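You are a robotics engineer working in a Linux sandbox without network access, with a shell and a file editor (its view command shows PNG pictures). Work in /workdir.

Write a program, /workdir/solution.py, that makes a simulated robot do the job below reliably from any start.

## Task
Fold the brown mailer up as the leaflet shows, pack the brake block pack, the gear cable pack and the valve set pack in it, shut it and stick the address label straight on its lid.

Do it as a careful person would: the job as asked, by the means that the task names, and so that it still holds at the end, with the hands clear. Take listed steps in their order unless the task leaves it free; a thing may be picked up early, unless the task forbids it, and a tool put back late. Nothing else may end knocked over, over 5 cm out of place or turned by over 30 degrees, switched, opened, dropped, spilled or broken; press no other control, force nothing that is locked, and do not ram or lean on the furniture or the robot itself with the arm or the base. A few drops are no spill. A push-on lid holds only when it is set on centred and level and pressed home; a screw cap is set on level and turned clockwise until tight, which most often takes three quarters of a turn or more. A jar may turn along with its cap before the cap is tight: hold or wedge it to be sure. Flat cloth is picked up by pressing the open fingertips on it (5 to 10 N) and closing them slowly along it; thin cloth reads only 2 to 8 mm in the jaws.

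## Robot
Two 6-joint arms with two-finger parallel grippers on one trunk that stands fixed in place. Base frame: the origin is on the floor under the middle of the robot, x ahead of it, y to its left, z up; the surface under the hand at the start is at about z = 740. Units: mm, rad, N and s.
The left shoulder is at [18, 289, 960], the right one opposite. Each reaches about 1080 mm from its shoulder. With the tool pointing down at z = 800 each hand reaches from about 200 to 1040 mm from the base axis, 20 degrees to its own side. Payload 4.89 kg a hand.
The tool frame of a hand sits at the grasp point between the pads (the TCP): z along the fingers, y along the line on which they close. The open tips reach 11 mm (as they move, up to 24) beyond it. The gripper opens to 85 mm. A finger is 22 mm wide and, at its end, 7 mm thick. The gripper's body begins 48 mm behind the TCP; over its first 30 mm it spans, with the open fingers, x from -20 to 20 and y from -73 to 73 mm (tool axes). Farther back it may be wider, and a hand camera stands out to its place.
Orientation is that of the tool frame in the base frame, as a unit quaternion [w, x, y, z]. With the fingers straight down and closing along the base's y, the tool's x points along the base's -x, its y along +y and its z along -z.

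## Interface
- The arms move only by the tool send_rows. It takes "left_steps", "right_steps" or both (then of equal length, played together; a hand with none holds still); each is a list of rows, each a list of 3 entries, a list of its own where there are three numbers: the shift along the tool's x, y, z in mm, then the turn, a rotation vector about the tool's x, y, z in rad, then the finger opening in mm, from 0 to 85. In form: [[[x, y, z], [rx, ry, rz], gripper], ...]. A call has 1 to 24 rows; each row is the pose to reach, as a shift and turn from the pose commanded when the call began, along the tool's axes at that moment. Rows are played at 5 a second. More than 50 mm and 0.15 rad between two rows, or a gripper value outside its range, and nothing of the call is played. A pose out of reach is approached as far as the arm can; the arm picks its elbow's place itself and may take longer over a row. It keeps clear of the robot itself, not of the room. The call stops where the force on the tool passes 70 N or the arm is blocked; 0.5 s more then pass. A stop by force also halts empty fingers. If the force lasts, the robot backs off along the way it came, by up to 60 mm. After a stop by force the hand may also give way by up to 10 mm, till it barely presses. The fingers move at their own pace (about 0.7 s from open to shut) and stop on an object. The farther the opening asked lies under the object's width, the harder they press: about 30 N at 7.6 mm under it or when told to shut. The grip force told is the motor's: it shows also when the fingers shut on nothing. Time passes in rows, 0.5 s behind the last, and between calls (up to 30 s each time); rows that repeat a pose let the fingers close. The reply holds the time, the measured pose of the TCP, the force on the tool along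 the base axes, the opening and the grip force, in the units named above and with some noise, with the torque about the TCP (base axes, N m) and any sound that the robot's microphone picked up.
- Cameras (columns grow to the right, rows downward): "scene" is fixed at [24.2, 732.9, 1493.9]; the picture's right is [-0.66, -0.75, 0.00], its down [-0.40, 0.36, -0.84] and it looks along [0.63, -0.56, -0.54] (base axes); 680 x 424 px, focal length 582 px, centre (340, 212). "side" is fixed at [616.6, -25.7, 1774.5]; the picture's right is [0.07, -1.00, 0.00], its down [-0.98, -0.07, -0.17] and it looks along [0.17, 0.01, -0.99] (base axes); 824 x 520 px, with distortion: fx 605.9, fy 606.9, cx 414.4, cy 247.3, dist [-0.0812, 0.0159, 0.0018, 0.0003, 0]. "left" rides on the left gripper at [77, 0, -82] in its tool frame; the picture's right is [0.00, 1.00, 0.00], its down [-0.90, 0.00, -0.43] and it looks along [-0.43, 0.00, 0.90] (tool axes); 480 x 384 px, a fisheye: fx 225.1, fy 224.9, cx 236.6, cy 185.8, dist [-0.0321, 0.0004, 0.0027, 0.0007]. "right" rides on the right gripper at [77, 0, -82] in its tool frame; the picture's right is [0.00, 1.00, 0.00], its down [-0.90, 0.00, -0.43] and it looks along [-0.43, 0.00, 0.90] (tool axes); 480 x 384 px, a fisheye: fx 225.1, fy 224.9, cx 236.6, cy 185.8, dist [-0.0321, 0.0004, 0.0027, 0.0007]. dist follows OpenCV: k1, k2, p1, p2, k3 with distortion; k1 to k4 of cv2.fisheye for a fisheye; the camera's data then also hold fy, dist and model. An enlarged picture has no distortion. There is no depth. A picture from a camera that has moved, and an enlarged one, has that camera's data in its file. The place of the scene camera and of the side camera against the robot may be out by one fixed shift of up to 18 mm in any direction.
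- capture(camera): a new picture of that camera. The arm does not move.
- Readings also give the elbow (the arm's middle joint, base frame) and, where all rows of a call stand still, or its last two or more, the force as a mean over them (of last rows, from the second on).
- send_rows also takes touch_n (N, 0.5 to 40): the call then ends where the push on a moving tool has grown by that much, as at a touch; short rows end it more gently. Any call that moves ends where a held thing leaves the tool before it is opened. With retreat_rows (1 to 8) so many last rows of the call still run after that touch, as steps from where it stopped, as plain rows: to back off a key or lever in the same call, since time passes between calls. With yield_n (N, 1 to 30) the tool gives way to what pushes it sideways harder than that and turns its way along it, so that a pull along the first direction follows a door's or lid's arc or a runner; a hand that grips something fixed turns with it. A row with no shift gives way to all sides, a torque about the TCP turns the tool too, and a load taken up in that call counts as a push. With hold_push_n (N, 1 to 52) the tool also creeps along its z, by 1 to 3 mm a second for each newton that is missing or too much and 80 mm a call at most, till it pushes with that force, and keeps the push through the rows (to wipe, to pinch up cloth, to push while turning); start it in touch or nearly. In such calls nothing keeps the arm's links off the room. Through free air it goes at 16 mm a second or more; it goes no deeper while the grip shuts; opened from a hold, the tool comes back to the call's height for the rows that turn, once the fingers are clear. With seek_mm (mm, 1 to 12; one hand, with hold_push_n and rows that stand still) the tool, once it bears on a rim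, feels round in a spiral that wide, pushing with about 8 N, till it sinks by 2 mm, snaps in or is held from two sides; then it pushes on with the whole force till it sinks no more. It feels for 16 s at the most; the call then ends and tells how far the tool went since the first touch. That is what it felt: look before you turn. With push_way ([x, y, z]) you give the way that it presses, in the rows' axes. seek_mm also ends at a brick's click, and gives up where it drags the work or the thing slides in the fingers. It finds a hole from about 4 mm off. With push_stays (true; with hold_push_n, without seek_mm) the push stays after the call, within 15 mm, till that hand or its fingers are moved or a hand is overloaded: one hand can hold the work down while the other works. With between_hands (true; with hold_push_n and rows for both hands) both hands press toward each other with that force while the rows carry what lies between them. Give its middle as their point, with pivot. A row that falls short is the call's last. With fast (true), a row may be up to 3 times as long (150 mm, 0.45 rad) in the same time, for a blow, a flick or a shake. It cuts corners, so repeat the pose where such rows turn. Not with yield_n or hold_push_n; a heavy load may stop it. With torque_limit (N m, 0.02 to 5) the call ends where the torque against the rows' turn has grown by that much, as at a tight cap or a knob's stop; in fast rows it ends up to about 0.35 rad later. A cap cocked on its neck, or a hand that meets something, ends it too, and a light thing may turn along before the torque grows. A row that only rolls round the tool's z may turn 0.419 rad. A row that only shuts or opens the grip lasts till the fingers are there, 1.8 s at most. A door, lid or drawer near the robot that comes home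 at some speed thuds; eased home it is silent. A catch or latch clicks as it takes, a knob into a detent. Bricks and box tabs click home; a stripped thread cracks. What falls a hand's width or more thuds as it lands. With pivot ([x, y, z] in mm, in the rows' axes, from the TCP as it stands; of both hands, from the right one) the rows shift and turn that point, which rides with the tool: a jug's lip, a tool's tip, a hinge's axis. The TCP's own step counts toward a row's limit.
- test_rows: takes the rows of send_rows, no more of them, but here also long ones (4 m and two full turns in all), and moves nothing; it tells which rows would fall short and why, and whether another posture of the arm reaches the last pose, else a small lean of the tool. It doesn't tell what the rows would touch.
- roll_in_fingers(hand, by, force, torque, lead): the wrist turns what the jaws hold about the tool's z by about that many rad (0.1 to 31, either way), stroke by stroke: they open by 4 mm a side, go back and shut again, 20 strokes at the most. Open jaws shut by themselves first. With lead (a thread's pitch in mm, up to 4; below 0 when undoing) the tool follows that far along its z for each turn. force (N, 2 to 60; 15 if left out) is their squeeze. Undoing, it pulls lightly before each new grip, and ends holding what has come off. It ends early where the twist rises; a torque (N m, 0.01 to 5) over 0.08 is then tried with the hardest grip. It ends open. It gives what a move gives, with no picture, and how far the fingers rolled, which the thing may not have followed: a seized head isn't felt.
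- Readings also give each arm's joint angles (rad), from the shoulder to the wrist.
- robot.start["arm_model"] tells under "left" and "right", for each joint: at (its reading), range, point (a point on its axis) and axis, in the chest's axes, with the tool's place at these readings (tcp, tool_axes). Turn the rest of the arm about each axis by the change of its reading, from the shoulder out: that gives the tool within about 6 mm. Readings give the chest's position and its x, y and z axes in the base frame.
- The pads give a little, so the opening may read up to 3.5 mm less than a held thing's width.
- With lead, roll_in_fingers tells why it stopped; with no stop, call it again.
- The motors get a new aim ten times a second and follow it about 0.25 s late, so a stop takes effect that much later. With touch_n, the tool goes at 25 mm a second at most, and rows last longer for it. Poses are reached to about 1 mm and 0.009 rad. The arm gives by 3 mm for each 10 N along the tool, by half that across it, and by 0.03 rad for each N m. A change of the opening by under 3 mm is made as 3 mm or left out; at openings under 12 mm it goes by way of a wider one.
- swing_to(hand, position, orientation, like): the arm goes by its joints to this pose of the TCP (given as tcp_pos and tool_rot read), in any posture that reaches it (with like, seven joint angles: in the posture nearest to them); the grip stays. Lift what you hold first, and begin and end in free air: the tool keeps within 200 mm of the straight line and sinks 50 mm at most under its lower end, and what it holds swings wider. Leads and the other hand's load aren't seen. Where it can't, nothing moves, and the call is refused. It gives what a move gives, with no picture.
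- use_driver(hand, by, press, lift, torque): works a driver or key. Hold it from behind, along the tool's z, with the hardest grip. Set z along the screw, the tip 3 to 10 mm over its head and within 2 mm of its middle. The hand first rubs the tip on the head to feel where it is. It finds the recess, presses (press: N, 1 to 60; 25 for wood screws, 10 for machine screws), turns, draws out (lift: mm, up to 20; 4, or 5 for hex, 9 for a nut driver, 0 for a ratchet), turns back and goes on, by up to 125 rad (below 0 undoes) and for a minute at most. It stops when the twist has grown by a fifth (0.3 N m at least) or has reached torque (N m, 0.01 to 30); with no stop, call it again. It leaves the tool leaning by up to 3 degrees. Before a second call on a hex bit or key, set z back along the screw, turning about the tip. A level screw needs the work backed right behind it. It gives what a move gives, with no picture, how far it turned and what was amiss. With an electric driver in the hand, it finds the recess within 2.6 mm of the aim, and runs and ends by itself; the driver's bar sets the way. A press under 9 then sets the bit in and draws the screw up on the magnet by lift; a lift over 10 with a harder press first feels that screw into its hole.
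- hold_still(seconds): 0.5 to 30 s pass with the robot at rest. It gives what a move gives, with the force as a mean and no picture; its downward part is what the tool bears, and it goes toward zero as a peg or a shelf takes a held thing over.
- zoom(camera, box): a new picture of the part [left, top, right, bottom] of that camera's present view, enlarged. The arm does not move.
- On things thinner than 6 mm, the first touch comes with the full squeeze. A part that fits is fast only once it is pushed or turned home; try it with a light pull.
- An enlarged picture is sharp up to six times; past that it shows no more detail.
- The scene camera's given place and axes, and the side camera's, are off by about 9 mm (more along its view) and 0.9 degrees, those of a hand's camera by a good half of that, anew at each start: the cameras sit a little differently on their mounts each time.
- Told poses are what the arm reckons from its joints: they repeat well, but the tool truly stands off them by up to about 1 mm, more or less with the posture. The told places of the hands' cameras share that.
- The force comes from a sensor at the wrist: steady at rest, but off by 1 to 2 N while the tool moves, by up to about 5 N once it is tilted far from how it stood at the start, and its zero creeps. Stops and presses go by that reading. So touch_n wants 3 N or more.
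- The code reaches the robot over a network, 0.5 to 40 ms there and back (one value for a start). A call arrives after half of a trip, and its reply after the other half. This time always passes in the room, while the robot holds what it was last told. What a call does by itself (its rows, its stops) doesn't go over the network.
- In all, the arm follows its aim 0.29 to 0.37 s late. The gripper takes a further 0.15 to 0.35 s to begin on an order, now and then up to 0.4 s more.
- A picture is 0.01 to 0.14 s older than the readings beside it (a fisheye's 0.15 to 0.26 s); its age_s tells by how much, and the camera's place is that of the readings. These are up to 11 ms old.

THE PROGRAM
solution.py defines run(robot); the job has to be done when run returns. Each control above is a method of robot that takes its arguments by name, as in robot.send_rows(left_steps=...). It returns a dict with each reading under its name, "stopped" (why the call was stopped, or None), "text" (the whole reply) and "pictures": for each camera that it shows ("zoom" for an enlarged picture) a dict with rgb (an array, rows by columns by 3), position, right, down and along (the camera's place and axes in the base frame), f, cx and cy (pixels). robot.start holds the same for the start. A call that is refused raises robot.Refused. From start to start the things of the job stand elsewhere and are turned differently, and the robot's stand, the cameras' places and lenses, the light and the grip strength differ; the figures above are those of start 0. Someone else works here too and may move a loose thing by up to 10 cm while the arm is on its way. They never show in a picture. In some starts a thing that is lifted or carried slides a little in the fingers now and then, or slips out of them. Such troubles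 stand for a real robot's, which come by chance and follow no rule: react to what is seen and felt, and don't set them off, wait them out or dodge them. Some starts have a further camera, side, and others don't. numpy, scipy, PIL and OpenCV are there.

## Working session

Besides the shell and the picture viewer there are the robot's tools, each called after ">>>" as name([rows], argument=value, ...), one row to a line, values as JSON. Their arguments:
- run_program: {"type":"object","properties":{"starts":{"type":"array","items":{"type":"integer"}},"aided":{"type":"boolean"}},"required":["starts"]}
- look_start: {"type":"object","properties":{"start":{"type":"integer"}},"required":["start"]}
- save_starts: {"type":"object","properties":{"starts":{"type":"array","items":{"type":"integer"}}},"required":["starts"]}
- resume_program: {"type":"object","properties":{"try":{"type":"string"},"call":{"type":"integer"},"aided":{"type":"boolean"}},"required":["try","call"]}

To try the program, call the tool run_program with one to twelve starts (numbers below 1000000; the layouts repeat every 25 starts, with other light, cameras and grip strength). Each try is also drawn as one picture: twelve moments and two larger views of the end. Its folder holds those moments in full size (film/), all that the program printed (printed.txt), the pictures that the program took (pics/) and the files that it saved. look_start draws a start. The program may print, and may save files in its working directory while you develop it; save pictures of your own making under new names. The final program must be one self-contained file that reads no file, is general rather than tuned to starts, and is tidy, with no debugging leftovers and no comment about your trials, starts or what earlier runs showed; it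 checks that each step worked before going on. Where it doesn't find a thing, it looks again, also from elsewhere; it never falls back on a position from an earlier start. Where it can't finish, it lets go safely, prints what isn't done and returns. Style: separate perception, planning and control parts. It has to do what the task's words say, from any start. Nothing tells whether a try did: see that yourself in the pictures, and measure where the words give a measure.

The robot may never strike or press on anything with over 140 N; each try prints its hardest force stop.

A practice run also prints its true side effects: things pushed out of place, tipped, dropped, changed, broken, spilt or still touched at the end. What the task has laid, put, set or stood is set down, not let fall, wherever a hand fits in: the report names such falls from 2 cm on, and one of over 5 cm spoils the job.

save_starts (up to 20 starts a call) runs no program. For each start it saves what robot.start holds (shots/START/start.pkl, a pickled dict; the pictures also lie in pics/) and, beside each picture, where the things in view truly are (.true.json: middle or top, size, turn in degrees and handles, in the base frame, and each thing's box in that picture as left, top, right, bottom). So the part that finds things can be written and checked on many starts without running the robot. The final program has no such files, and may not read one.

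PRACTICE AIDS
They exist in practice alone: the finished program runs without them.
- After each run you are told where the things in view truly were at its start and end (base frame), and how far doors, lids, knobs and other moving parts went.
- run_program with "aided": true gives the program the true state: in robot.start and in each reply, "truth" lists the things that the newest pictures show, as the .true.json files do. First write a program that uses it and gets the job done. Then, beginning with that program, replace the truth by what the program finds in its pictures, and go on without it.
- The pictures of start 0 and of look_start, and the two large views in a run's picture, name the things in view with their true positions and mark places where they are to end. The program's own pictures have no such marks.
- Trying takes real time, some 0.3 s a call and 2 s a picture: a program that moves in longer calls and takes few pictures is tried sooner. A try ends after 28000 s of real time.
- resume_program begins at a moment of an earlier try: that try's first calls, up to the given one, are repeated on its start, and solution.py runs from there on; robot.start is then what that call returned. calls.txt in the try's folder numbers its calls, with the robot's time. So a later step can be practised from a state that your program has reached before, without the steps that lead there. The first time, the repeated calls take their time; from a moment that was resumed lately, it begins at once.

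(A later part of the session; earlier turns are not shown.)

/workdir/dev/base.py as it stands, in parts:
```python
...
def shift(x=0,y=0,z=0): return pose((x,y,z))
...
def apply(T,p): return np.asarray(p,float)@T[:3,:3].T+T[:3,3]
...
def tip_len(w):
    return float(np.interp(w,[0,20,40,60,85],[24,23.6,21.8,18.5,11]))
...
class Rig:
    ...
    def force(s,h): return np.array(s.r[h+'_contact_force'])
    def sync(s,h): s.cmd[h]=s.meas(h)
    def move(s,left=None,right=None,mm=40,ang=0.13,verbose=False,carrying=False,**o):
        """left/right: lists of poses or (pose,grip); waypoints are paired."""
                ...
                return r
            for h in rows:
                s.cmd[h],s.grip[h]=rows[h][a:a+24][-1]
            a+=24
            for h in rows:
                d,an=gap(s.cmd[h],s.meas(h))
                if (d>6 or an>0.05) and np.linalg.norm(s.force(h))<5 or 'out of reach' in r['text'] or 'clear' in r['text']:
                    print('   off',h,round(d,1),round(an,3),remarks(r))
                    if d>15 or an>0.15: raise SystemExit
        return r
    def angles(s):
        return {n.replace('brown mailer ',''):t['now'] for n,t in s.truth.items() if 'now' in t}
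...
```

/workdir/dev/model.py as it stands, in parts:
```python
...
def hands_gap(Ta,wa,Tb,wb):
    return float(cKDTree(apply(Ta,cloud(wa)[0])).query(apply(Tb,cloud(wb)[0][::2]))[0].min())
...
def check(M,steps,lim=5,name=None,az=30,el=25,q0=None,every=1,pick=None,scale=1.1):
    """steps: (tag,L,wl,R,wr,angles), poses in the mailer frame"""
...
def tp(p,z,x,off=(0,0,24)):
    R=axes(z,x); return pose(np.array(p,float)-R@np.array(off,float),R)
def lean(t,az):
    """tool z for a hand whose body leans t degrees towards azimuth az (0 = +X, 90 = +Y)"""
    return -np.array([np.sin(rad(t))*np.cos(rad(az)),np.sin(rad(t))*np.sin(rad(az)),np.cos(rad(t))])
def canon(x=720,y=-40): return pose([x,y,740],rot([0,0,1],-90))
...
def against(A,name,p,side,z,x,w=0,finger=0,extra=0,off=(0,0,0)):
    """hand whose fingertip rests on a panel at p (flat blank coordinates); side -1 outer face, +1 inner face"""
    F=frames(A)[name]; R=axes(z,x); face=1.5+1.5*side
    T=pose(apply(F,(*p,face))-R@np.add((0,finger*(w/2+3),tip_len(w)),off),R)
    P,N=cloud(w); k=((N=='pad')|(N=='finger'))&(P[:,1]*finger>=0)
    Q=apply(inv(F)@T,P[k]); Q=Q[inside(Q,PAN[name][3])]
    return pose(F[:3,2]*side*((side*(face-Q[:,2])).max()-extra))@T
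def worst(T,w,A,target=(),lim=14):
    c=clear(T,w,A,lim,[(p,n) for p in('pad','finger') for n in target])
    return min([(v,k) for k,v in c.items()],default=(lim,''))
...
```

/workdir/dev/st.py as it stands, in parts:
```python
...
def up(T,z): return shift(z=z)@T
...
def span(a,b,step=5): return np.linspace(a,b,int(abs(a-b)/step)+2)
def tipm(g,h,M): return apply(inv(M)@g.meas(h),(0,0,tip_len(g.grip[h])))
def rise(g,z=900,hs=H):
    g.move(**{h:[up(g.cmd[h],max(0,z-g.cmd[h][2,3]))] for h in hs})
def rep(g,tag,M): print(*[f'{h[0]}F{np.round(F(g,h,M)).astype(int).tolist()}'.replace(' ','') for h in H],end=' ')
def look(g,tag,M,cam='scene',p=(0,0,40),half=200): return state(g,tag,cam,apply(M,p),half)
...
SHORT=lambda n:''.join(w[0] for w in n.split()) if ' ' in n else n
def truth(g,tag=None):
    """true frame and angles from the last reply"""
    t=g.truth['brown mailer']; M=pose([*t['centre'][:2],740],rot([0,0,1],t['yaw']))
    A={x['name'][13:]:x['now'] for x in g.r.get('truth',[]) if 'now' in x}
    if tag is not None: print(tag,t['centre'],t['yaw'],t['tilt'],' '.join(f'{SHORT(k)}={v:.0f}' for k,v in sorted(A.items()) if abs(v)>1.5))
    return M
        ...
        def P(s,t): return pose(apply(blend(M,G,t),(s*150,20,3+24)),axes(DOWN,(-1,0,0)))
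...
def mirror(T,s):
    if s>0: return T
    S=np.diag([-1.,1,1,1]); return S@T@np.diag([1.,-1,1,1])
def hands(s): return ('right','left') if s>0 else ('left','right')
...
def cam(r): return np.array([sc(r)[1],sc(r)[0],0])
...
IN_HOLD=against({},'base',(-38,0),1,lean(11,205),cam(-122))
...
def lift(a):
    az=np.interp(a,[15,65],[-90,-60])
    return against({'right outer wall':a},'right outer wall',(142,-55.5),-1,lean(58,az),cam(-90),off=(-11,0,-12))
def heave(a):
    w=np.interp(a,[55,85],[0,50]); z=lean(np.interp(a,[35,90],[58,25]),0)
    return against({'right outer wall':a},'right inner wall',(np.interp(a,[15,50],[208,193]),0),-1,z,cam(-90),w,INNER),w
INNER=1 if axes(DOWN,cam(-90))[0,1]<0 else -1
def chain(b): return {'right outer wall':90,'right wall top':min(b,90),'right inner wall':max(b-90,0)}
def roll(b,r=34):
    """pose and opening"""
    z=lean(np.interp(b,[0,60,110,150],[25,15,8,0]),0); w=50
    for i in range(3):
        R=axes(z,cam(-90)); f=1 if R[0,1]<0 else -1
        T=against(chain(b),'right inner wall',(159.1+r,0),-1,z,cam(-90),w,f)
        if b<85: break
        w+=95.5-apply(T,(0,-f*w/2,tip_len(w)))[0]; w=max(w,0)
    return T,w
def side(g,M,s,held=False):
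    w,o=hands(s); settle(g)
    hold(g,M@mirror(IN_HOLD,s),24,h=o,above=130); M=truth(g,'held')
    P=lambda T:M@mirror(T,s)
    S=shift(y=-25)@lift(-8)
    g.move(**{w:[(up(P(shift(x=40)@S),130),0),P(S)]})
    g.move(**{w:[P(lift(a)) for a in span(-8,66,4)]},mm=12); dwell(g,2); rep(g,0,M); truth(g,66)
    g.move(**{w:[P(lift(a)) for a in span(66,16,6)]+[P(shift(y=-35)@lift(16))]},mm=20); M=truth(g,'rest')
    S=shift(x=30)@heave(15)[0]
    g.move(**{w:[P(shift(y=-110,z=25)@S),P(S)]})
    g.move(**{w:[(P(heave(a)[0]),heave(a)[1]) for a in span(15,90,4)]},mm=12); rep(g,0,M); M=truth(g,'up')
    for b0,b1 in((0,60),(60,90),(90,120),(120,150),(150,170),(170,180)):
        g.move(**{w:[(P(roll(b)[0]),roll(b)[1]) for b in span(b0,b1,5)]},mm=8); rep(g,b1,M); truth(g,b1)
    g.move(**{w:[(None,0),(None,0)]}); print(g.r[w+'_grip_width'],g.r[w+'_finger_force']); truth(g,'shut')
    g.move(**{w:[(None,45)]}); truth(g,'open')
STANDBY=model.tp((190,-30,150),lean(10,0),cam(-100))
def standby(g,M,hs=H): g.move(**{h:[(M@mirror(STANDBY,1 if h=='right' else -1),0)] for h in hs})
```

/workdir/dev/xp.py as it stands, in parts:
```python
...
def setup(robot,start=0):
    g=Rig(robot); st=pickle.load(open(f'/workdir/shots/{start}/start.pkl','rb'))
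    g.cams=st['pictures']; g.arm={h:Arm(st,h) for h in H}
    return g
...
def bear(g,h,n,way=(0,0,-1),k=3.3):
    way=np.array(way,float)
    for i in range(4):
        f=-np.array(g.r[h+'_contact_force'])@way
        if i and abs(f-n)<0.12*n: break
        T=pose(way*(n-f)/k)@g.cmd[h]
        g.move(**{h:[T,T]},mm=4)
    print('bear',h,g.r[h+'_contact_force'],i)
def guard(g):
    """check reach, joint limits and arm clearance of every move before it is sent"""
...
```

```bash
cd /workdir/dev; python3 - <<'E'
s=open('base.py').read()
s=s.replace("""                    if d>15 or an>0.15: raise SystemExit
""","""                    if d>25 or an>0.15: raise SystemExit
                    s.sync(h)
""")
open('base.py','w').write(s)
s=open('st.py').read()
i=s.index("def roll(b"); j=s.index("def side(")
s=s[:i]+'''def roll(b):
    """pose and opening"""
    z=lean(np.interp(b,[0,60,110,150,175],[25,15,8,0,-5]),0); w=50; r=np.interp(b,[100,180],[34,49])
    for i in range(4):
        T=against(chain(b),'right inner wall',(159.1+r,0),-1,z,cam(-90),w,INNER)
        if b<85: break
        w+=95.2-min(apply(T,(0,-INNER*w/2,tip_len(w)-d))[0] for d in(0,40))
    return T,w
def upright(g,M,s=1):
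    w,o=hands(s); P=lambda T:M@mirror(T,s)
    B=lambda a:against({'back wall':a},'back wall',(80,92),-1,lean(48,22),cam(-125))
    g.move(**{w:[(up(P(shift(x=70,y=10)@B(74)),70),0),P(shift(x=40)@B(74)),P(B(74))]}); g.move(**{w:[P(B(94))]},mm=5); truth(g,'back')
    g.move(**{w:[P(B(80)),P(shift(x=60)@B(80))]},mm=20)
    B=lambda a:against({'front wall':a},'front wall',(70,-100),-1,lean(30,-50),cam(-100))
    g.move(**{w:[P(shift(x=90,z=30)@B(72)),P(B(72))]}); g.move(**{w:[P(B(94))]},mm=5); truth(g,'front')
    g.move(**{w:[P(B(70)),P(shift(x=50,z=30)@B(70))]},mm=20); truth(g,'upright')
'''+s[j:]
s=s.replace("    S=shift(y=-25)@lift(-8)\n","    if s>0: upright(g,M,s)\n    S=shift(y=-25)@lift(-8)\n")
s=s.replace("""    g.move(**{w:[(None,0),(None,0)]}); print(g.r[w+'_grip_width'],g.r[w+'_finger_force']); truth(g,'shut')
    g.move(**{w:[(None,45)]}); truth(g,'open')
""","""    print(g.r[w+'_grip_width'],g.r[w+'_finger_force'])
    g.move(**{w:[(P(shift(x=1.5,z=-2)@roll(180)[0]),12)]*2}); rep(g,0,M); truth(g,'more')
    g.move(**{w:[(None,35)]}); truth(g,'open')
""").replace("(0,60),(60,90),(90,120),(120,150),(150,170),(170,180)","(0,90),(90,150),(150,170),(170,180)")
open('st.py','w').write(s)
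E
cat > t2.py <<'E'
from st import *
from model import *
A1={'front wall':89,'back wall':89,'lid':-22,'left front ear':88,'left back ear':88,'right front ear':90,'right back ear':90}
S=[]
for b in (90,130,150,170,180): T,w=roll(b); S.append(((b,round(w)),IN_HOLD,0,T,w,{**A1,**chain(b)}))
for a in (74,94): S.append((a,IN_HOLD,0,against({'back wall':a},'back wall',(80,92),-1,lean(48,22),cam(-125)),0,{**A1,'back wall':a}))
check(canon(730,-10),S,lim=4)
T,w=roll(180); T2,w2=roll(150)
out=[]
for X in (-38,-44,-50):
  for t in (5,10,15):
    for az in (170,190,210):
      for r in (-150,-135,-120,-105,-90):
        L=against({},'base',(X,0),1,lean(t,az),cam(r)); c=worst(L,0,A1,['base'],25); gp=min(hands_gap(L,0,T,w),hands_gap(L,0,T2,w2))
        out.append((round(min(c[0]*1.5,gp),1),X,t,az,r,c,round(gp)))
for o in sorted(out)[::-1][:5]: print(o)
E
python3 t2.py | sed 's/L m[^|]*|//'
```

```text
(90, 40)  R m1.20(j2) w1.39 {pad/right outer wall: 0.1, pad/right wall top: 2.5, pad/right inner wall: 0.0} | gap 31
(130, 38)  R m1.16(j2) w1.50 {pad/right back ear: 3.5, pad/right front ear: 3.5, pad/right outer wall: 0.1, pad/right wall top: 3.2, pad/right inner wall: -0.0} | gap 22
(150, 31)  R m1.13(j2) w1.57 {pad/right back ear: 3.9, pad/right front ear: 3.9, knuckle/right outer wall: 2.3, pad/right outer wall: 0.5, knuckle/right wall top: 2.1, pad/right wall top: 2.0, pad/right inner wall: 1.0} | gap 18
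(170, 21)  R m1.12(j2) w1.64 {knuckle/right outer wall: 0.1, pad/right outer wall: 0.5, knuckle/right wall top: 1.4, pad/right inner wall: -1.0} | gap 17
(180, 13)  R m1.11(j2) w1.65 {pad/right back ear: 3.4, pad/right front ear: 3.4, knuckle/right outer wall: 0.0, pad/right outer wall: 0.9, knuckle/right wall top: 1.4, knuckle/right inner wall: 3.3, pad/right inner wall: 0.0} | gap 19
74  R m0.86(j2) w0.80 {finger/back wall: 2.5, pad/back wall: 0.0, knuckle/lid: 2.3, pad/right back ear: 2.2, palm/right lid wing: -1.4, knuckle/right lid wing: -1.5, pad/right lid wing: 1.4} | gap 118
94  R m0.91(j2) w0.80 {finger/back wall: 2.8, pad/back wall: -0.0, palm/right lid wing: 3.2, knuckle/right lid wing: 1.4} | gap 109
(15.3, -38, 10, 210, -120, (10.2, 'knuckle/left back ear'), 15)
(13.1, -38, 5, 190, -135, (10.2, 'knuckle/left back ear'), 13)
(13.0, -38, 10, 210, -135, (8.7, 'knuckle/front wall'), 16)
(12.7, -44, 5, 210, -120, (8.9, 'knuckle/left back ear'), 13)
(11.7, -44, 5, 210, -135, (7.8, 'knuckle/left back ear'), 15)
```

```bash
cd /workdir; sed -i "s/'back wall',(80,92),-1,lean(48,22),cam(-125))/'back wall',(84,88),-1,lean(55,20),cam(-140))/" dev/st.py; cat > solution.py <<'E'
import sys,os,time
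sys.path.insert(0,'/workdir/dev')
from st import *
def run(robot):
    g=guard(setup(robot)); M=model.canon(632,-10)
    look(g,'look',M,'side',p=(90,0,30),half=70)
    side(g,M,1)
E
```

```text
(no output)
```

>>> resume_program(try="031_start0", call=93, aided=true)

```text
start 0: the program ran to its end; ended at 320 s after 24 calls; force stops 0; side effects: order box is still touched; picture: runs/035_start0/film.png
truly, at the start (base frame, mm): brown mailer middle [746.0, -34.0, 741.0], turned -92.0 degrees; brake block pack middle [907.0, -231.0, 749.0], turned -174.0 degrees; brown mailer inside top [750.0, -35.0, 743.0], turned -92.0 degrees; gear cable pack middle [697.0, -347.0, 748.0], turned 96.0 degrees; valve set pack middle [807.0, -354.0, 748.0], turned -116.0 degrees; address label middle [879.0, 333.0, 800.0], turned -57.0 degrees; brown mailer left front ear middle [668.0, 82.0, 741.0], turned to -0.0 degrees (shut 90.0, open 0.0); brown mailer front wall middle [663.0, -32.0, 741.0], turned to 0.0 degrees (shut 90.0, open 0.0); brown mailer left outer wall middle [750.0, 89.0, 741.0], turned to -0.0 degrees (shut 90.0, open 0.0); brown mailer left wall top middle [751.0, 121.0, 741.0], turned to 0.0 degrees (shut 90.0, open 0.0); brown mailer left inner wall middle [752.0, 154.0, 741.0], turned to 0.0 degrees (shut 90.0, open 0.0); brown mailer left back ear middle [832.0, 77.0, 741.0], turned to 0.0 degrees (shut 90.0, open 0.0); brown mailer right front ear middle [660.0, -145.0, 741.0], turned to -0.0 degrees (shut 90.0, open 0.0); brown mailer back wall middle [830.0, -37.0, 741.0], turned to -0.0 degrees (shut 90.0, open 0.0); brown mailer right outer wall middle [742.0, -157.0, 741.0], turned to -0.0 degrees (shut 90.0, open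 0.0); brown mailer right inner wall middle [740.0, -222.0, 741.0], turned to 0.0 degrees (shut 90.0, open 0.0)
truly, at the end (base frame, mm): brown mailer middle [634.0, -11.0, 741.0], turned -90.0 degrees; brake block pack middle [907.0, -231.0, 749.0], turned -174.0 degrees; brown mailer inside top [638.0, -11.0, 743.0], turned -90.0 degrees; gear cable pack middle [697.0, -347.0, 748.0], turned 96.0 degrees; valve set pack middle [807.0, -354.0, 748.0], turned -116.0 degrees; address label middle [879.0, 333.0, 800.0], turned -57.0 degrees; brown mailer right inner wall middle [635.0, -97.0, 774.0], turned to 109.2 degrees (shut 90.0, open 0.0); brown mailer right outer wall middle [635.0, -104.0, 771.0], turned to 89.8 degrees (shut 90.0, open 0.0); brown mailer right wall top middle [635.0, -101.0, 802.0], turned to 69.4 degrees (shut 90.0, open 0.0); brown mailer right front ear middle [602.0, -101.0, 772.0], turned to 89.5 degrees (shut 90.0, open 0.0); brown mailer right back ear middle [667.0, -101.0, 772.0], turned to 89.5 degrees (shut 90.0, open 0.0); brown mailer left front ear middle [600.0, 82.0, 772.0], turned to 82.4 degrees (shut 90.0, open 0.0); brown mailer left back ear middle [667.0, 83.0, 772.0], turned to 80.4 degrees (shut 90.0, open 0.0); brown mailer front wall middle [577.0, -11.0, 771.0], turned to 84.8 degrees (shut 90.0, open 0.0); brown mailer back wall middle [691.0, -11.0, 771.0], turned to 84.8 degrees (shut 90.0, open 0.0); brown mailer left outer wall middle [633.0, 112.0, 742.0], turned to 0.1 degrees (shut 90.0, open 0.0)
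truly, parts that move: brown mailer left front ear turns from 90 (shut) to 0 (open) degrees: -0 at the start, -0 to 82.4 on the way, 82.4 at the end; brown mailer front wall turns from 90 (shut) to 0 (open) degrees: 0 at the start, 0 to 92.6 on the way, 84.8 at the end; brown mailer left outer wall turns from 90 (shut) to 0 (open) degrees: -0 at the start, -0 to 0.1 on the way, 0.1 at the end; brown mailer left wall top turns from 90 (shut) to 0 (open) degrees: 0 at the start, -0.6 to 0 on the way, -0.6 at the end; brown mailer left inner wall turns from 90 (shut) to 0 (open) degrees: 0 at the start, 0 to 0.5 on the way, 0.5 at the end; brown mailer left back ear turns from 90 (shut) to 0 (open) degrees: 0 at the start, 0 to 80.5 on the way, 80.4 at the end; brown mailer right front ear turns from 90 (shut) to 0 (open) degrees: -0 at the start, -0 to 93.8 on the way, 89.5 at the end; brown mailer back wall turns from 90 (shut) to 0 (open) degrees: -0 at the start, -0 to 92.3 on the way, 84.8 at the end
look [([632.0, -10.0, 741.0], -90.0, 0)] {'right lid wing': 0.6, 'right front ear': 82.8, 'left front ear': 82.4, 'left wall top': -0.6, 'right back ear': 81.0, 'left back ear': 80.5}
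bear left [-5.9, 2.7, 23.3] 2
held [632.0, -10.0, 741.0] -90.0 0 bw=80 fw=80 lbe=80 lfe=82 lid=-21 rbe=81 rfe=83
back [632.0, -10.0, 741.0] -90.0 0 bw=92 fw=80 lbe=80 lfe=82 rbe=81 rfe=83
front [632.0, -10.0, 741.0] -90.0 0 bw=91 fw=93 lbe=80 lfe=82 lid=-21 rbe=81 rfe=83
upright [632.0, -10.0, 741.0] -90.0 0 bw=91 fw=87 lbe=80 lfe=82 lid=-21 rfe=83
lF[-2,-3,23] rF[3,2,0] 66 [634.0, -10.0, 741.0] -90.0 0 bw=86 fw=86 lbe=80 lfe=82 rbe=85 rfe=85 row=60
rest [634.0, -10.0, 741.0] -90.0 0 bw=86 fw=86 lbe=80 lfe=82 rfe=83 row=30
lF[-1,-2,22] rF[2,1,0] up [634.0, -10.0, 741.0] -90.0 0 bw=84 fw=84 lbe=80 lfe=82 rfe=89 riw=4 row=87 rwt=5
lF[-1,-2,22] rF[0,2,2] 90 [634.0, -10.0, 741.0] -90.0 0 bw=84 fw=84 lbe=80 lfe=82 rbe=90 rfe=90 riw=11 row=90 rwt=80
   STOP: stopped in row 14 (right hand): the held thing left the tool; the comm
lF[-2,-2,21] rF[3,-1,2] 150 [634.0, -10.0, 741.0] -90.0 0 bw=85 fw=85 lbe=80 lfe=82 rbe=90 rfe=90 riw=55 row=90 rwt=93
lF[-2,-2,22] rF[-7,0,11] 170 [634.0, -10.0, 741.0] -90.0 0 bw=85 fw=85 lbe=80 lfe=82 rbe=90 rfe=90 riw=66 row=90 rwt=94
lF[0,-3,22] rF[-11,-2,18] 180 [634.0, -11.0, 741.0] -90.0 0 bw=85 fw=85 lbe=80 lfe=82 rbe=94 rfe=94 riw=85 row=91 rwt=80
20.4 23.9
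lF[0,-4,22] rF[-4,1,9] more [634.0, -11.0, 741.0] -90.0 0 bw=85 fw=85 lbe=80 lfe=82 rbe=90 rfe=90 riw=108 row=90 rwt=69
open [634.0, -11.0, 741.0] -90.0 0 bw=85 fw=85 lbe=80 lfe=82 rbe=90 rfe=90 riw=109 row=90 rwt=69
```

```bash
cd /workdir; cat > solution.py <<'E'
import sys,os,time
sys.path.insert(0,'/workdir/dev')
from st import *
def run(robot):
    g=guard(setup(robot)); M=model.canon(634.5,-11)
    g.move(right=[up(g.cmd['right'],70),(None,0)]); look(g,'look',M,'side',p=(90,0,30),half=70)
    T=M@model.tp((88,0,70),lean(0,0),cam(-90)); g.move(right=[T])
    for i in range(6):
        g.move(right=[up(g.cmd['right'],-3)]); rep(g,0,M); truth(g,tipm(g,'right',M)[2].round(1)); print(g.angles()['right wall top'],g.angles()['right inner wall'],g.angles()['right outer wall'])
    g.move(right=[up(g.cmd['right'],40)]); truth(g,'free'); print(g.angles()['right wall top'],g.angles()['right inner wall'])
    robot.zoom(camera='left',box=[40,60,280,300])
E
```

```text
(no output)
```

>>> resume_program(try="035_start0", call=117, aided=true)

```text
start 0: the program ran to its end; ended at 330 s after 11 calls; force stops 0; side effects: order box is still touched; picture: runs/036_start0/film.png
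truly, at the start (base frame, mm): brown mailer middle [746.0, -34.0, 741.0], turned -92.0 degrees; brake block pack middle [907.0, -231.0, 749.0], turned -174.0 degrees; brown mailer inside top [750.0, -35.0, 743.0], turned -92.0 degrees; gear cable pack middle [697.0, -347.0, 748.0], turned 96.0 degrees; valve set pack middle [807.0, -354.0, 748.0], turned -116.0 degrees; address label middle [879.0, 333.0, 800.0], turned -57.0 degrees; brown mailer left front ear middle [668.0, 82.0, 741.0], turned to -0.0 degrees (shut 90.0, open 0.0); brown mailer front wall middle [663.0, -32.0, 741.0], turned to 0.0 degrees (shut 90.0, open 0.0); brown mailer left outer wall middle [750.0, 89.0, 741.0], turned to -0.0 degrees (shut 90.0, open 0.0); brown mailer left wall top middle [751.0, 121.0, 741.0], turned to 0.0 degrees (shut 90.0, open 0.0); brown mailer left inner wall middle [752.0, 154.0, 741.0], turned to 0.0 degrees (shut 90.0, open 0.0); brown mailer left back ear middle [832.0, 77.0, 741.0], turned to 0.0 degrees (shut 90.0, open 0.0); brown mailer right front ear middle [660.0, -145.0, 741.0], turned to -0.0 degrees (shut 90.0, open 0.0); brown mailer back wall middle [830.0, -37.0, 741.0], turned to -0.0 degrees (shut 90.0, open 0.0); brown mailer right outer wall middle [742.0, -157.0, 741.0], turned to -0.0 degrees (shut 90.0, open 0.0); brown mailer right inner wall middle [740.0, -222.0, 741.0], turned to 0.0 degrees (shut 90.0, open 0.0)
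truly, at the end (base frame, mm): brown mailer middle [634.0, -11.0, 741.0], turned -90.0 degrees; brake block pack middle [907.0, -231.0, 749.0], turned -174.0 degrees; brown mailer inside top [638.0, -11.0, 743.0], turned -90.0 degrees; gear cable pack middle [697.0, -347.0, 748.0], turned 96.0 degrees; valve set pack middle [807.0, -354.0, 748.0], turned -116.0 degrees; address label middle [879.0, 333.0, 800.0], turned -57.0 degrees; brown mailer right wall top middle [635.0, -101.0, 802.0], turned to 69.5 degrees (shut 90.0, open 0.0); brown mailer left front ear middle [601.0, 82.0, 772.0], turned to 82.4 degrees (shut 90.0, open 0.0); brown mailer left back ear middle [667.0, 83.0, 772.0], turned to 80.4 degrees (shut 90.0, open 0.0); brown mailer front wall middle [578.0, -11.0, 771.0], turned to 84.8 degrees (shut 90.0, open 0.0); brown mailer back wall middle [691.0, -10.0, 771.0], turned to 84.8 degrees (shut 90.0, open 0.0); brown mailer right inner wall middle [635.0, -97.0, 774.0], turned to 109.0 degrees (shut 90.0, open 0.0); brown mailer right outer wall middle [635.0, -104.0, 771.0], turned to 89.8 degrees (shut 90.0, open 0.0); brown mailer left outer wall middle [634.0, 112.0, 742.0], turned to 0.1 degrees (shut 90.0, open 0.0); brown mailer right lid wing middle [717.0, -114.0, 848.0], turned to 0.5 degrees (shut 90.0, open 0.0); brown mailer right front ear middle [602.0, -101.0, 772.0], turned to 89.5 degrees (shut 90.0, open 0.0)
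truly, parts that move: brown mailer left front ear turns from 90 (shut) to 0 (open) degrees: -0 at the start, -0 to 82.4 on the way, 82.4 at the end; brown mailer front wall turns from 90 (shut) to 0 (open) degrees: 0 at the start, 0 to 92.6 on the way, 84.8 at the end; brown mailer left outer wall turns from 90 (shut) to 0 (open) degrees: -0 at the start, -0 to 0.1 on the way, 0.1 at the end; brown mailer left wall top turns from 90 (shut) to 0 (open) degrees: 0 at the start, -0.6 to 0 on the way, -0.6 at the end; brown mailer left inner wall turns from 90 (shut) to 0 (open) degrees: 0 at the start, 0 to 0.5 on the way, 0.5 at the end; brown mailer left back ear turns from 90 (shut) to 0 (open) degrees: 0 at the start, 0 to 80.5 on the way, 80.4 at the end; brown mailer right front ear turns from 90 (shut) to 0 (open) degrees: -0 at the start, -0 to 93.8 on the way, 89.5 at the end; brown mailer back wall turns from 90 (shut) to 0 (open) degrees: -0 at the start, -0 to 92.3 on the way, 84.8 at the end
look [([634.0, -11.0, 741.0], -90.0, 0)] {'right wall top': 69.4, 'left front ear': 82.4, 'left back ear': 80.4, 'front wall': 84.8, 'right inner wall': 109.1, 'right outer wall': 89.8, 'back wall': 84.8, 'right front ear': 89.5, 'right back ear': 89.5}
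lF[-1,-3,22] rF[0,0,2] 63.8 [634.0, -11.0, 741.0] -90.0 0 bw=85 fw=85 lbe=80 lfe=82 rbe=90 rfe=90 riw=109 row=90 rwt=70
69.5 109.1 89.8
lF[-1,-3,22] rF[1,-1,9] 63.5 [634.0, -11.0, 741.0] -90.0 0 bw=85 fw=85 lbe=80 lfe=82 rbe=90 rfe=90 riw=109 row=90 rwt=70
69.5 109.0 89.8
lF[-1,-3,22] rF[1,-2,14] 63.4 [634.0, -11.0, 741.0] -90.0 0 bw=85 fw=85 lbe=80 lfe=82 rbe=90 rfe=90 riw=109 row=90 rwt=70
69.5 109.0 89.8
lF[0,-2,22] rF[2,-3,21] 63.3 [634.0, -11.0, 741.0] -90.0 0 bw=85 fw=85 lbe=80 lfe=82 rbe=90 rfe=90 riw=109 row=90 rwt=70
69.6 109.0 89.8
lF[0,-2,21] rF[3,-5,27] 63.2 [634.0, -11.0, 741.0] -90.0 0 bw=85 fw=85 lbe=80 lfe=82 rbe=90 rfe=90 riw=109 row=90 rwt=70
69.6 108.9 89.9
lF[-1,-2,21] rF[4,-7,33] 63.2 [634.0, -11.0, 741.0] -90.0 0 bw=85 fw=85 lbe=80 lfe=82 rbe=90 rfe=90 riw=109 row=90 rwt=70
69.5 109.0 90.0
free [634.0, -11.0, 741.0] -90.0 0 bw=85 fw=85 lbe=80 lfe=82 rfe=90 riw=109 row=90 rwt=70
69.5 109.0
```

```bash
cd /workdir; ls runs/036_start0/pics | tail -4
```

```text
157_zoom.json
157_zoom.png
166_zoom.json
166_zoom.png
```

View /workdir/runs/036_start0/pics/166_zoom.png

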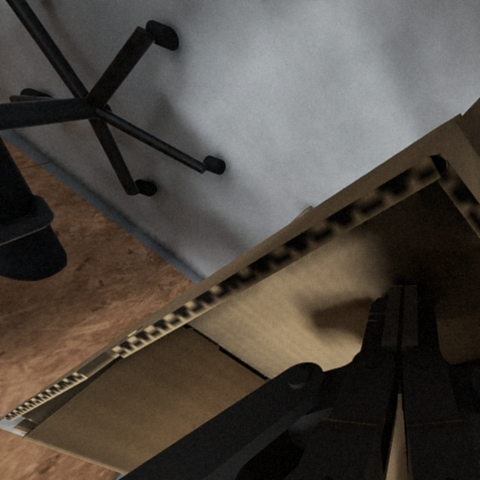

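```bash
cd /workdir/dev; python3 - <<'E'
s=open('st.py').read()
i=s.index("    for b0,b1 in"); j=s.index("STANDBY=")
s=s[:i]+'''    g.move(**{w:[(P(roll(b)[0]),44) for b in span(0,80,5)]},mm=8); rep(g,0,M); truth(g,80)
    for p in ((52,55,6),(52,20,0),(75,19,-5),(88,19,-5),(89,8,-5)):
        g.move(**{w:[P(foot(*p))]},mm=5); rep(g,0,M); truth(g,p)
    g.move(**{w:[P(foot(72,12,-5)),P(foot(72,80,0))]}); truth(g,'open')
def foot(x,z,t): return model.tp((x,0,z),lean(t,0),cam(-90),(0,INNER*22,tip_len(44)))
'''+s[j:]
s=s.replace("w=50; r=np.interp(b,[100,180],[34,49])","w=44; r=36").replace("w=np.interp(a,[55,85],[0,50])","w=np.interp(a,[55,85],[0,44])")
open('st.py','w').write(s)
E
cat > ../solution.py <<'E'
import sys,os,time
sys.path.insert(0,'/workdir/dev')
from st import *
def run(robot):
    g=guard(setup(robot)); M=model.canon(632,-10)
    look(g,'look',M,'side',p=(90,0,30),half=70)
    side(g,M,1); rise(g,930); standby(g,M)
    look(g,'look',M,'side',p=(-90,0,30),half=70)
    side(g,M,-1); rise(g,930); standby(g,M)
    look(g,'look',M,'side',half=150)
E
```

```text
(no output)
```

>>> resume_program(try="031_start0", call=93, aided=true)

```text
start 0: the program ran to its end; ended at 313 s after 22 calls; force stops 1, the hardest at 70 N; side effects: order box is still touched; order box right inner is still touched; picture: runs/037_start0/film.png
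truly, at the start (base frame, mm): brown mailer middle [746.0, -34.0, 741.0], turned -92.0 degrees; brake block pack middle [907.0, -231.0, 749.0], turned -174.0 degrees; brown mailer inside top [750.0, -35.0, 743.0], turned -92.0 degrees; gear cable pack middle [697.0, -347.0, 748.0], turned 96.0 degrees; valve set pack middle [807.0, -354.0, 748.0], turned -116.0 degrees; address label middle [879.0, 333.0, 800.0], turned -57.0 degrees; brown mailer left front ear middle [668.0, 82.0, 741.0], turned to -0.0 degrees (shut 90.0, open 0.0); brown mailer front wall middle [663.0, -32.0, 741.0], turned to 0.0 degrees (shut 90.0, open 0.0); brown mailer left outer wall middle [750.0, 89.0, 741.0], turned to -0.0 degrees (shut 90.0, open 0.0); brown mailer left wall top middle [751.0, 121.0, 741.0], turned to 0.0 degrees (shut 90.0, open 0.0); brown mailer left inner wall middle [752.0, 154.0, 741.0], turned to 0.0 degrees (shut 90.0, open 0.0); brown mailer left back ear middle [832.0, 77.0, 741.0], turned to 0.0 degrees (shut 90.0, open 0.0); brown mailer right front ear middle [660.0, -145.0, 741.0], turned to -0.0 degrees (shut 90.0, open 0.0); brown mailer back wall middle [830.0, -37.0, 741.0], turned to -0.0 degrees (shut 90.0, open 0.0); brown mailer right outer wall middle [742.0, -157.0, 741.0], turned to -0.0 degrees (shut 90.0, open 0.0); brown mailer right inner wall middle [740.0, -222.0, 741.0], turned to 0.0 degrees (shut 90.0, open 0.0)
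truly, at the end (base frame, mm): brown mailer middle [634.0, -23.0, 741.0], turned -90.0 degrees; brake block pack middle [907.0, -231.0, 749.0], turned -174.0 degrees; brown mailer inside top [638.0, -23.0, 743.0], turned -90.0 degrees; gear cable pack middle [697.0, -347.0, 748.0], turned 96.0 degrees; valve set pack middle [807.0, -354.0, 748.0], turned -116.0 degrees; address label middle [879.0, 333.0, 800.0], turned -57.0 degrees; brown mailer right outer wall middle [634.0, -117.0, 771.0], turned to 88.4 degrees (shut 90.0, open 0.0); brown mailer right inner wall middle [634.0, -99.0, 775.0], turned to 70.3 degrees (shut 90.0, open 0.0); brown mailer right wall top middle [634.0, -115.0, 801.0], turned to 85.6 degrees (shut 90.0, open 0.0); brown mailer right front ear middle [601.0, -113.0, 772.0], turned to 89.2 degrees (shut 90.0, open 0.0); brown mailer right back ear middle [667.0, -113.0, 772.0], turned to 89.2 degrees (shut 90.0, open 0.0); brown mailer left front ear middle [601.0, 70.0, 772.0], turned to 82.2 degrees (shut 90.0, open 0.0); brown mailer left back ear middle [668.0, 71.0, 772.0], turned to 80.3 degrees (shut 90.0, open 0.0); brown mailer left outer wall middle [635.0, 100.0, 742.0], turned to 0.2 degrees (shut 90.0, open 0.0); brown mailer front wall middle [578.0, -23.0, 771.0], turned to 84.6 degrees (shut 90.0, open 0.0); brown mailer back wall middle [691.0, -23.0, 771.0], turned to 84.6 degrees (shut 90.0, open 0.0)
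truly, parts that move: brown mailer left front ear turns from 90 (shut) to 0 (open) degrees: -0 at the start, -0 to 82.4 on the way, 82.2 at the end; brown mailer front wall turns from 90 (shut) to 0 (open) degrees: 0 at the start, 0 to 92.6 on the way, 84.6 at the end; brown mailer left outer wall turns from 90 (shut) to 0 (open) degrees: -0 at the start, -0 to 0.2 on the way, 0.2 at the end; brown mailer left wall top turns from 90 (shut) to 0 (open) degrees: 0 at the start, -0.6 to 0 on the way, -0.6 at the end; brown mailer left inner wall turns from 90 (shut) to 0 (open) degrees: 0 at the start, 0 to 0.5 on the way, 0.5 at the end; brown mailer left back ear turns from 90 (shut) to 0 (open) degrees: 0 at the start, 0 to 80.5 on the way, 80.3 at the end; brown mailer right front ear turns from 90 (shut) to 0 (open) degrees: -0 at the start, -0 to 90 on the way, 89.2 at the end; brown mailer back wall turns from 90 (shut) to 0 (open) degrees: -0 at the start, -0 to 92.4 on the way, 84.6 at the end
look [([632.0, -10.0, 741.0], -90.0, 0)] {'right lid wing': 0.6, 'right front ear': 82.8, 'left front ear': 82.4, 'left wall top': -0.6, 'right back ear': 81.0, 'left back ear': 80.5}
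bear left [-5.5, 3.1, 23.1] 2
held [632.0, -10.0, 741.0] -90.0 0 bw=80 fw=80 lbe=80 lfe=82 lid=-21 rbe=81 rfe=83
back [632.0, -10.0, 741.0] -90.0 0 bw=92 fw=80 lbe=80 lfe=82 rbe=81 rfe=83
front [632.0, -10.0, 741.0] -90.0 0 bw=91 fw=93 lbe=80 lfe=82 lid=-21 rbe=81 rfe=83
upright [632.0, -10.0, 741.0] -90.0 0 bw=91 fw=87 lbe=80 lfe=82 lid=-21 rfe=83
lF[-2,-3,23] rF[3,2,0] 66 [634.0, -10.0, 741.0] -90.0 0 bw=86 fw=86 lbe=80 lfe=82 rbe=85 rfe=85 row=60
rest [634.0, -10.0, 741.0] -90.0 0 bw=86 fw=86 lbe=80 lfe=82 rfe=83 row=30
lF[-1,-2,22] rF[1,0,1] up [634.0, -10.0, 741.0] -90.0 0 bw=84 fw=84 lbe=80 lfe=82 rfe=89 riw=4 row=86 rwt=5
lF[-1,-2,22] rF[2,2,2] 80 [634.0, -10.0, 741.0] -90.0 0 bw=84 fw=84 lbe=80 lfe=82 rbe=90 rfe=90 riw=12 row=90 rwt=70
lF[-1,-2,23] rF[1,0,2] (52, 55, 6) [634.0, -10.0, 741.0] -90.0 0 bw=84 fw=84 lbe=80 lfe=82 rbe=90 rfe=90 riw=11 row=90 rwt=89
lF[-1,-2,22] rF[-1,1,2] (52, 20, 0) [634.0, -10.0, 741.0] -90.0 0 bw=84 fw=84 lbe=80 lfe=82 rbe=90 rfe=90 riw=47 row=90 rwt=92
lF[-1,-3,22] rF[-4,1,-1] (75, 19, -5) [634.0, -10.0, 741.0] -90.0 0 bw=85 fw=85 lbe=80 lfe=82 rbe=89 rfe=89 riw=69 row=89 rwt=93
   STOP: stopped in row 3 (left hand): the force on the tool passed its limit a
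```

```bash
cd /workdir; tail -4 runs/037_start0/calls.txt; tail -1 runs/037_start0/printed.txt; cat >> dev/st.py <<'E'
def fine(g,*N): A=g.angles(); print('   ',*[f'{SHORT(n)}={A[n]}' for n in N],g.truth['brown mailer']['centre'],g.r['right_grip_width'],g.r['right_finger_force'])
E
cat > solution.py <<'E'
import sys,os,time
sys.path.insert(0,'/workdir/dev')
from st import *
def run(robot):
    g=guard(setup(robot)); M=model.canon(634,-10); g.grip['right']=44
    look(g,'look',M,'side',p=(90,0,30),half=70)
    for i in range(12):
        g.move(right=[M@foot(72+1.5*i,17+2*i,-5)]*2); rep(g,0,M); print(tipm(g,'right',M),end=''); fine(g,'right outer wall','right wall top','right inner wall')
        if np.linalg.norm(g.force('right'))>17: break
E
```

```text
112 307.6 s send_rows
113 309.7 s send_rows
114 311.4 s send_rows
115 312.8 s send_rows
   STOP: stopped in row 3 (left hand): the force on the tool passed its limit a
```

>>> resume_program(try="037_start0", call=113, aided=true)

```text
start 0: the program ran to its end; ended at 323 s after 13 calls; force stops 0; side effects: order box is still touched; order box right inner is still touched; picture: runs/038_start0/film.png
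truly, at the start (base frame, mm): brown mailer middle [746.0, -34.0, 741.0], turned -92.0 degrees; brake block pack middle [907.0, -231.0, 749.0], turned -174.0 degrees; brown mailer inside top [750.0, -35.0, 743.0], turned -92.0 degrees; gear cable pack middle [697.0, -347.0, 748.0], turned 96.0 degrees; valve set pack middle [807.0, -354.0, 748.0], turned -116.0 degrees; address label middle [879.0, 333.0, 800.0], turned -57.0 degrees; brown mailer left front ear middle [668.0, 82.0, 741.0], turned to -0.0 degrees (shut 90.0, open 0.0); brown mailer front wall middle [663.0, -32.0, 741.0], turned to 0.0 degrees (shut 90.0, open 0.0); brown mailer left outer wall middle [750.0, 89.0, 741.0], turned to -0.0 degrees (shut 90.0, open 0.0); brown mailer left wall top middle [751.0, 121.0, 741.0], turned to 0.0 degrees (shut 90.0, open 0.0); brown mailer left inner wall middle [752.0, 154.0, 741.0], turned to 0.0 degrees (shut 90.0, open 0.0); brown mailer left back ear middle [832.0, 77.0, 741.0], turned to 0.0 degrees (shut 90.0, open 0.0); brown mailer right front ear middle [660.0, -145.0, 741.0], turned to -0.0 degrees (shut 90.0, open 0.0); brown mailer back wall middle [830.0, -37.0, 741.0], turned to -0.0 degrees (shut 90.0, open 0.0); brown mailer right outer wall middle [742.0, -157.0, 741.0], turned to -0.0 degrees (shut 90.0, open 0.0); brown mailer right inner wall middle [740.0, -222.0, 741.0], turned to 0.0 degrees (shut 90.0, open 0.0)
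truly, at the end (base frame, mm): brown mailer middle [634.0, -13.0, 741.0], turned -90.0 degrees; brake block pack middle [907.0, -231.0, 749.0], turned -174.0 degrees; brown mailer inside top [638.0, -13.0, 743.0], turned -90.0 degrees; gear cable pack middle [697.0, -347.0, 748.0], turned 96.0 degrees; valve set pack middle [807.0, -354.0, 748.0], turned -116.0 degrees; address label middle [879.0, 333.0, 800.0], turned -57.0 degrees; brown mailer right wall top middle [634.0, -104.0, 801.0], turned to 83.1 degrees (shut 90.0, open 0.0); brown mailer right outer wall middle [634.0, -107.0, 771.0], turned to 88.9 degrees (shut 90.0, open 0.0); brown mailer right inner wall middle [634.0, -94.0, 773.0], turned to 83.5 degrees (shut 90.0, open 0.0); brown mailer right front ear middle [601.0, -103.0, 772.0], turned to 89.3 degrees (shut 90.0, open 0.0); brown mailer right back ear middle [667.0, -103.0, 772.0], turned to 89.3 degrees (shut 90.0, open 0.0); brown mailer left front ear middle [601.0, 80.0, 772.0], turned to 82.3 degrees (shut 90.0, open 0.0); brown mailer left back ear middle [668.0, 81.0, 772.0], turned to 80.4 degrees (shut 90.0, open 0.0); brown mailer front wall middle [577.0, -13.0, 771.0], turned to 84.5 degrees (shut 90.0, open 0.0); brown mailer back wall middle [691.0, -13.0, 771.0], turned to 84.5 degrees (shut 90.0, open 0.0); brown mailer left outer wall middle [634.0, 110.0, 742.0], turned to 0.5 degrees (shut 90.0, open 0.0)
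truly, parts that move: brown mailer left front ear turns from 90 (shut) to 0 (open) degrees: -0 at the start, -0 to 82.4 on the way, 82.3 at the end; brown mailer front wall turns from 90 (shut) to 0 (open) degrees: 0 at the start, 0 to 92.6 on the way, 84.5 at the end; brown mailer left outer wall turns from 90 (shut) to 0 (open) degrees: -0 at the start, -0 to 0.5 on the way, 0.5 at the end; brown mailer left wall top turns from 90 (shut) to 0 (open) degrees: 0 at the start, -0.6 to 0 on the way, -0.6 at the end; brown mailer left inner wall turns from 90 (shut) to 0 (open) degrees: 0 at the start, 0 to 0.5 on the way, 0.5 at the end; brown mailer left back ear turns from 90 (shut) to 0 (open) degrees: 0 at the start, 0 to 80.5 on the way, 80.4 at the end; brown mailer right front ear turns from 90 (shut) to 0 (open) degrees: -0 at the start, -0 to 90 on the way, 89.3 at the end; brown mailer back wall turns from 90 (shut) to 0 (open) degrees: -0 at the start, -0 to 92.4 on the way, 84.5 at the end
look [([634.0, -10.0, 741.0], -90.0, 0)] {'right inner wall': 47.0, 'right outer wall': 90.1, 'right wall top': 92.3, 'right front ear': 89.7, 'right back ear': 89.7, 'left front ear': 82.4, 'left back ear': 80.4, 'front wall': 84.5, 'back wall': 84.4}
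lF[-1,-2,22] rF[-1,0,0] [93.9  0.4 18.4]    row=89.6 rwt=92.5 riw=68.6 [634.0, -10.0, 741.0] 44.8 0.6
lF[-1,-2,22] rF[-2,1,-1] [95.6 -0.  20.2]    row=89.0 rwt=92.7 riw=69.6 [634.0, -10.0, 741.0] 44.8 1.4
lF[-1,-2,22] rF[-3,1,0] [96.5 -0.  22.4]    row=89.0 rwt=92.5 riw=69.9 [634.0, -10.0, 741.0] 44.8 1.6
lF[-1,-2,23] rF[-4,1,-1] [97.4  0.5 24.2]    row=89.0 rwt=92.3 riw=70.2 [634.0, -11.0, 741.0] 45.2 1.6
lF[-1,-2,22] rF[-6,2,-2] [98.5  0.1 26.1]    row=89.0 rwt=92.2 riw=70.4 [634.0, -11.0, 741.0] 45.2 2.9
lF[0,-2,22] rF[-8,0,-2] [99.7 -0.  27.7]    row=88.9 rwt=90.0 riw=73.5 [634.0, -11.0, 741.0] 45.6 3.9
lF[0,-2,22] rF[-8,1,-2] [100.9  -0.1  29.9]    row=88.9 rwt=88.6 riw=75.5 [634.0, -11.0, 741.0] 45.6 4.3
lF[0,-2,22] rF[-8,1,-2] [101.9   0.1  32.1]    row=88.9 rwt=87.9 riw=76.6 [634.0, -11.0, 741.0] 45.6 4.3
lF[1,-2,22] rF[-10,1,-3] [103.1  -0.1  33.9]    row=88.8 rwt=86.5 riw=78.5 [634.0, -11.0, 741.0] 46.1 4.8
lF[1,-2,22] rF[-10,1,-3] [104.7  -0.3  35.7]    row=88.8 rwt=85.1 riw=80.6 [634.0, -12.0, 741.0] 46.1 4.7
lF[2,-1,21] rF[-10,1,-3] [105.8  -0.6  38.2]    row=88.8 rwt=84.5 riw=81.5 [634.0, -12.0, 741.0] 46.1 5.0
lF[3,-1,22] rF[-10,1,-2] [107.5  -0.5  40. ]    row=88.9 rwt=83.1 riw=83.5 [634.0, -13.0, 741.0] 46.1 4.9
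```

```bash
cd /workdir; cat > solution.py <<'E'
import sys,os,time
sys.path.insert(0,'/workdir/dev')
from st import *
def run(robot):
    g=guard(setup(robot)); M=model.canon(634,-10); g.grip['right']=44
    look(g,'look',M,'side',p=(90,0,30),half=70); bear(g,'left',28,k=2.5)
    for x,z in ((56,11),(66,11),(72,13),(76,15),(80,17),(83,19),(85,20),(87,21),(89,21),(90,17),(90,13),(90,9),(70,12)):
        g.move(right=[M@foot(x,z,-5)]*2,mm=4); rep(g,0,M); print(x,z,end=''); fine(g,'right outer wall','right wall top','right inner wall')
        if np.linalg.norm(g.force('right'))>17: break
E
```

```text
(no output)
```

>>> resume_program(try="037_start0", call=113, aided=true)

```text
start 0: the program ran to its end; ended at 328 s after 15 calls; force stops 0; side effects: order box is still touched; picture: runs/039_start0/film.png
truly, at the start (base frame, mm): brown mailer middle [746.0, -34.0, 741.0], turned -92.0 degrees; brake block pack middle [907.0, -231.0, 749.0], turned -174.0 degrees; brown mailer inside top [750.0, -35.0, 743.0], turned -92.0 degrees; gear cable pack middle [697.0, -347.0, 748.0], turned 96.0 degrees; valve set pack middle [807.0, -354.0, 748.0], turned -116.0 degrees; address label middle [879.0, 333.0, 800.0], turned -57.0 degrees; brown mailer left front ear middle [668.0, 82.0, 741.0], turned to -0.0 degrees (shut 90.0, open 0.0); brown mailer front wall middle [663.0, -32.0, 741.0], turned to 0.0 degrees (shut 90.0, open 0.0); brown mailer left outer wall middle [750.0, 89.0, 741.0], turned to -0.0 degrees (shut 90.0, open 0.0); brown mailer left wall top middle [751.0, 121.0, 741.0], turned to 0.0 degrees (shut 90.0, open 0.0); brown mailer left inner wall middle [752.0, 154.0, 741.0], turned to 0.0 degrees (shut 90.0,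 open 0.0); brown mailer left back ear middle [832.0, 77.0, 741.0], turned to 0.0 degrees (shut 90.0, open 0.0); brown mailer right front ear middle [660.0, -145.0, 741.0], turned to -0.0 degrees (shut 90.0, open 0.0); brown mailer back wall middle [830.0, -37.0, 741.0], turned to -0.0 degrees (shut 90.0, open 0.0); brown mailer right outer wall middle [742.0, -157.0, 741.0], turned to -0.0 degrees (shut 90.0, open 0.0); brown mailer right inner wall middle [740.0, -222.0, 741.0], turned to 0.0 degrees (shut 90.0, open 0.0)
truly, at the end (base frame, mm): brown mailer middle [634.0, -12.0, 741.0], turned -90.0 degrees; brake block pack middle [907.0, -231.0, 749.0], turned -174.0 degrees; brown mailer inside top [638.0, -12.0, 743.0], turned -90.0 degrees; gear cable pack middle [697.0, -347.0, 748.0], turned 96.0 degrees; valve set pack middle [807.0, -354.0, 748.0], turned -116.0 degrees; address label middle [879.0, 333.0, 800.0], turned -57.0 degrees; brown mailer right inner wall middle [634.0, -98.0, 774.0], turned to 108.8 degrees (shut 90.0, open 0.0); brown mailer right outer wall middle [634.0, -105.0, 771.0], turned to 89.8 degrees (shut 90.0, open 0.0); brown mailer right wall top middle [634.0, -102.0, 802.0], turned to 69.5 degrees (shut 90.0, open 0.0); brown mailer right front ear middle [602.0, -102.0, 772.0], turned to 89.5 degrees (shut 90.0, open 0.0); brown mailer right back ear middle [667.0, -102.0, 772.0], turned to 89.5 degrees (shut 90.0, open 0.0); brown mailer left front ear middle [601.0, 81.0, 772.0], turned to 82.4 degrees (shut 90.0, open 0.0); brown mailer left back ear middle [667.0, 82.0, 772.0], turned to 80.4 degrees (shut 90.0, open 0.0); brown mailer front wall middle [578.0, -12.0, 771.0], turned to 84.8 degrees (shut 90.0, open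 0.0); brown mailer back wall middle [691.0, -12.0, 771.0], turned to 84.9 degrees (shut 90.0, open 0.0); brown mailer left outer wall middle [634.0, 111.0, 742.0], turned to 0.3 degrees (shut 90.0, open 0.0)
truly, parts that move: brown mailer left front ear turns from 90 (shut) to 0 (open) degrees: -0 at the start, -0 to 82.4 on the way, 82.4 at the end; brown mailer front wall turns from 90 (shut) to 0 (open) degrees: 0 at the start, 0 to 84.8 on the way, 84.8 at the end; brown mailer left outer wall turns from 90 (shut) to 0 (open) degrees: -0 at the start, -0 to 0.3 on the way, 0.3 at the end; brown mailer left wall top turns from 90 (shut) to 0 (open) degrees: 0 at the start, 0 to 0 on the way, 0 at the end; brown mailer left inner wall turns from 90 (shut) to 0 (open) degrees: 0 at the start, 0 to 0 on the way, 0 at the end; brown mailer left back ear turns from 90 (shut) to 0 (open) degrees: 0 at the start, 0 to 80.4 on the way, 80.4 at the end; brown mailer right front ear turns from 90 (shut) to 0 (open) degrees: -0 at the start, -0 to 89.7 on the way, 89.5 at the end; brown mailer back wall turns from 90 (shut) to 0 (open) degrees: -0 at the start, -0 to 84.9 on the way, 84.9 at the end
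look [([634.0, -10.0, 741.0], -90.0, 0)] {'right inner wall': 47.0, 'right outer wall': 90.1, 'right wall top': 92.3, 'right front ear': 89.7, 'right back ear': 89.7, 'left front ear': 82.4, 'left back ear': 80.4, 'front wall': 84.5, 'back wall': 84.4}
bear left [-3.1, 2.9, 26.5] 1
lF[-3,-3,26] rF[-1,0,0] 56 11    row=89.9 rwt=93.3 riw=53.5 [634.0, -10.0, 741.0] 44.8 0.8
lF[-3,-3,26] rF[-1,0,0] 66 11    row=88.8 rwt=94.0 riw=63.4 [634.0, -11.0, 741.0] 44.8 1.0
lF[-2,-3,26] rF[-3,1,-1] 72 13    row=89.0 rwt=94.0 riw=67.9 [634.0, -11.0, 741.0] 44.8 1.0
lF[-1,-3,26] rF[-9,1,-2] 76 15    row=89.0 rwt=93.3 riw=68.8 [634.0, -11.0, 741.0] 46.1 4.3
lF[1,-2,26] rF[-8,1,-2] 80 17    row=88.9 rwt=83.4 riw=83.2 [634.0, -12.0, 741.0] 45.6 3.2
lF[2,-2,26] rF[-8,1,-3] 83 19    row=89.0 rwt=78.4 riw=90.6 [634.0, -12.0, 741.0] 45.6 3.4
lF[2,-2,26] rF[-9,1,-3] 85 20    row=89.2 rwt=73.9 riw=98.0 [634.0, -12.0, 741.0] 45.6 4.1
lF[2,-2,26] rF[-8,1,-4] 87 21    row=89.4 rwt=71.2 riw=103.0 [634.0, -12.0, 741.0] 45.6 3.3
lF[2,-2,26] rF[-7,0,-3] 89 21    row=89.7 rwt=69.6 riw=108.0 [634.0, -12.0, 741.0] 45.6 3.1
lF[2,-1,26] rF[-7,-1,4] 90 17    row=89.8 rwt=69.6 riw=108.6 [634.0, -12.0, 741.0] 45.6 3.7
lF[3,-2,26] rF[-8,0,4] 90 13    row=89.8 rwt=69.6 riw=108.6 [634.0, -12.0, 741.0] 46.1 4.8
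lF[2,-2,25] rF[-8,1,5] 90 9    row=89.8 rwt=69.6 riw=108.7 [634.0, -12.0, 741.0] 46.1 4.5
lF[2,-2,26] rF[0,0,0] 70 12    row=89.8 rwt=69.5 riw=108.8 [634.0, -12.0, 741.0] 44.4 0.1
```

```bash
cd /workdir; cat > solution.py <<'E'
import sys,os,time
sys.path.insert(0,'/workdir/dev')
from st import *
def run(robot):
    g=guard(setup(robot)); M=model.canon(634,-10); g.grip['right']=44
    look(g,'look',M,'side',p=(90,0,30),half=70); g.sync('right')
    for x,z in ((86,18),(90,20),(91,19),(92,17),(93,15),(94,13),(95,11),(96,9),(70,12)):
        g.move(right=[M@foot(x,z,-5)]*2,mm=4); rep(g,0,M); print(x,z,end=''); fine(g,'right outer wall','right wall top','right inner wall')
        if np.linalg.norm(g.force('right'))>22: break
E
```

```text
(no output)
```

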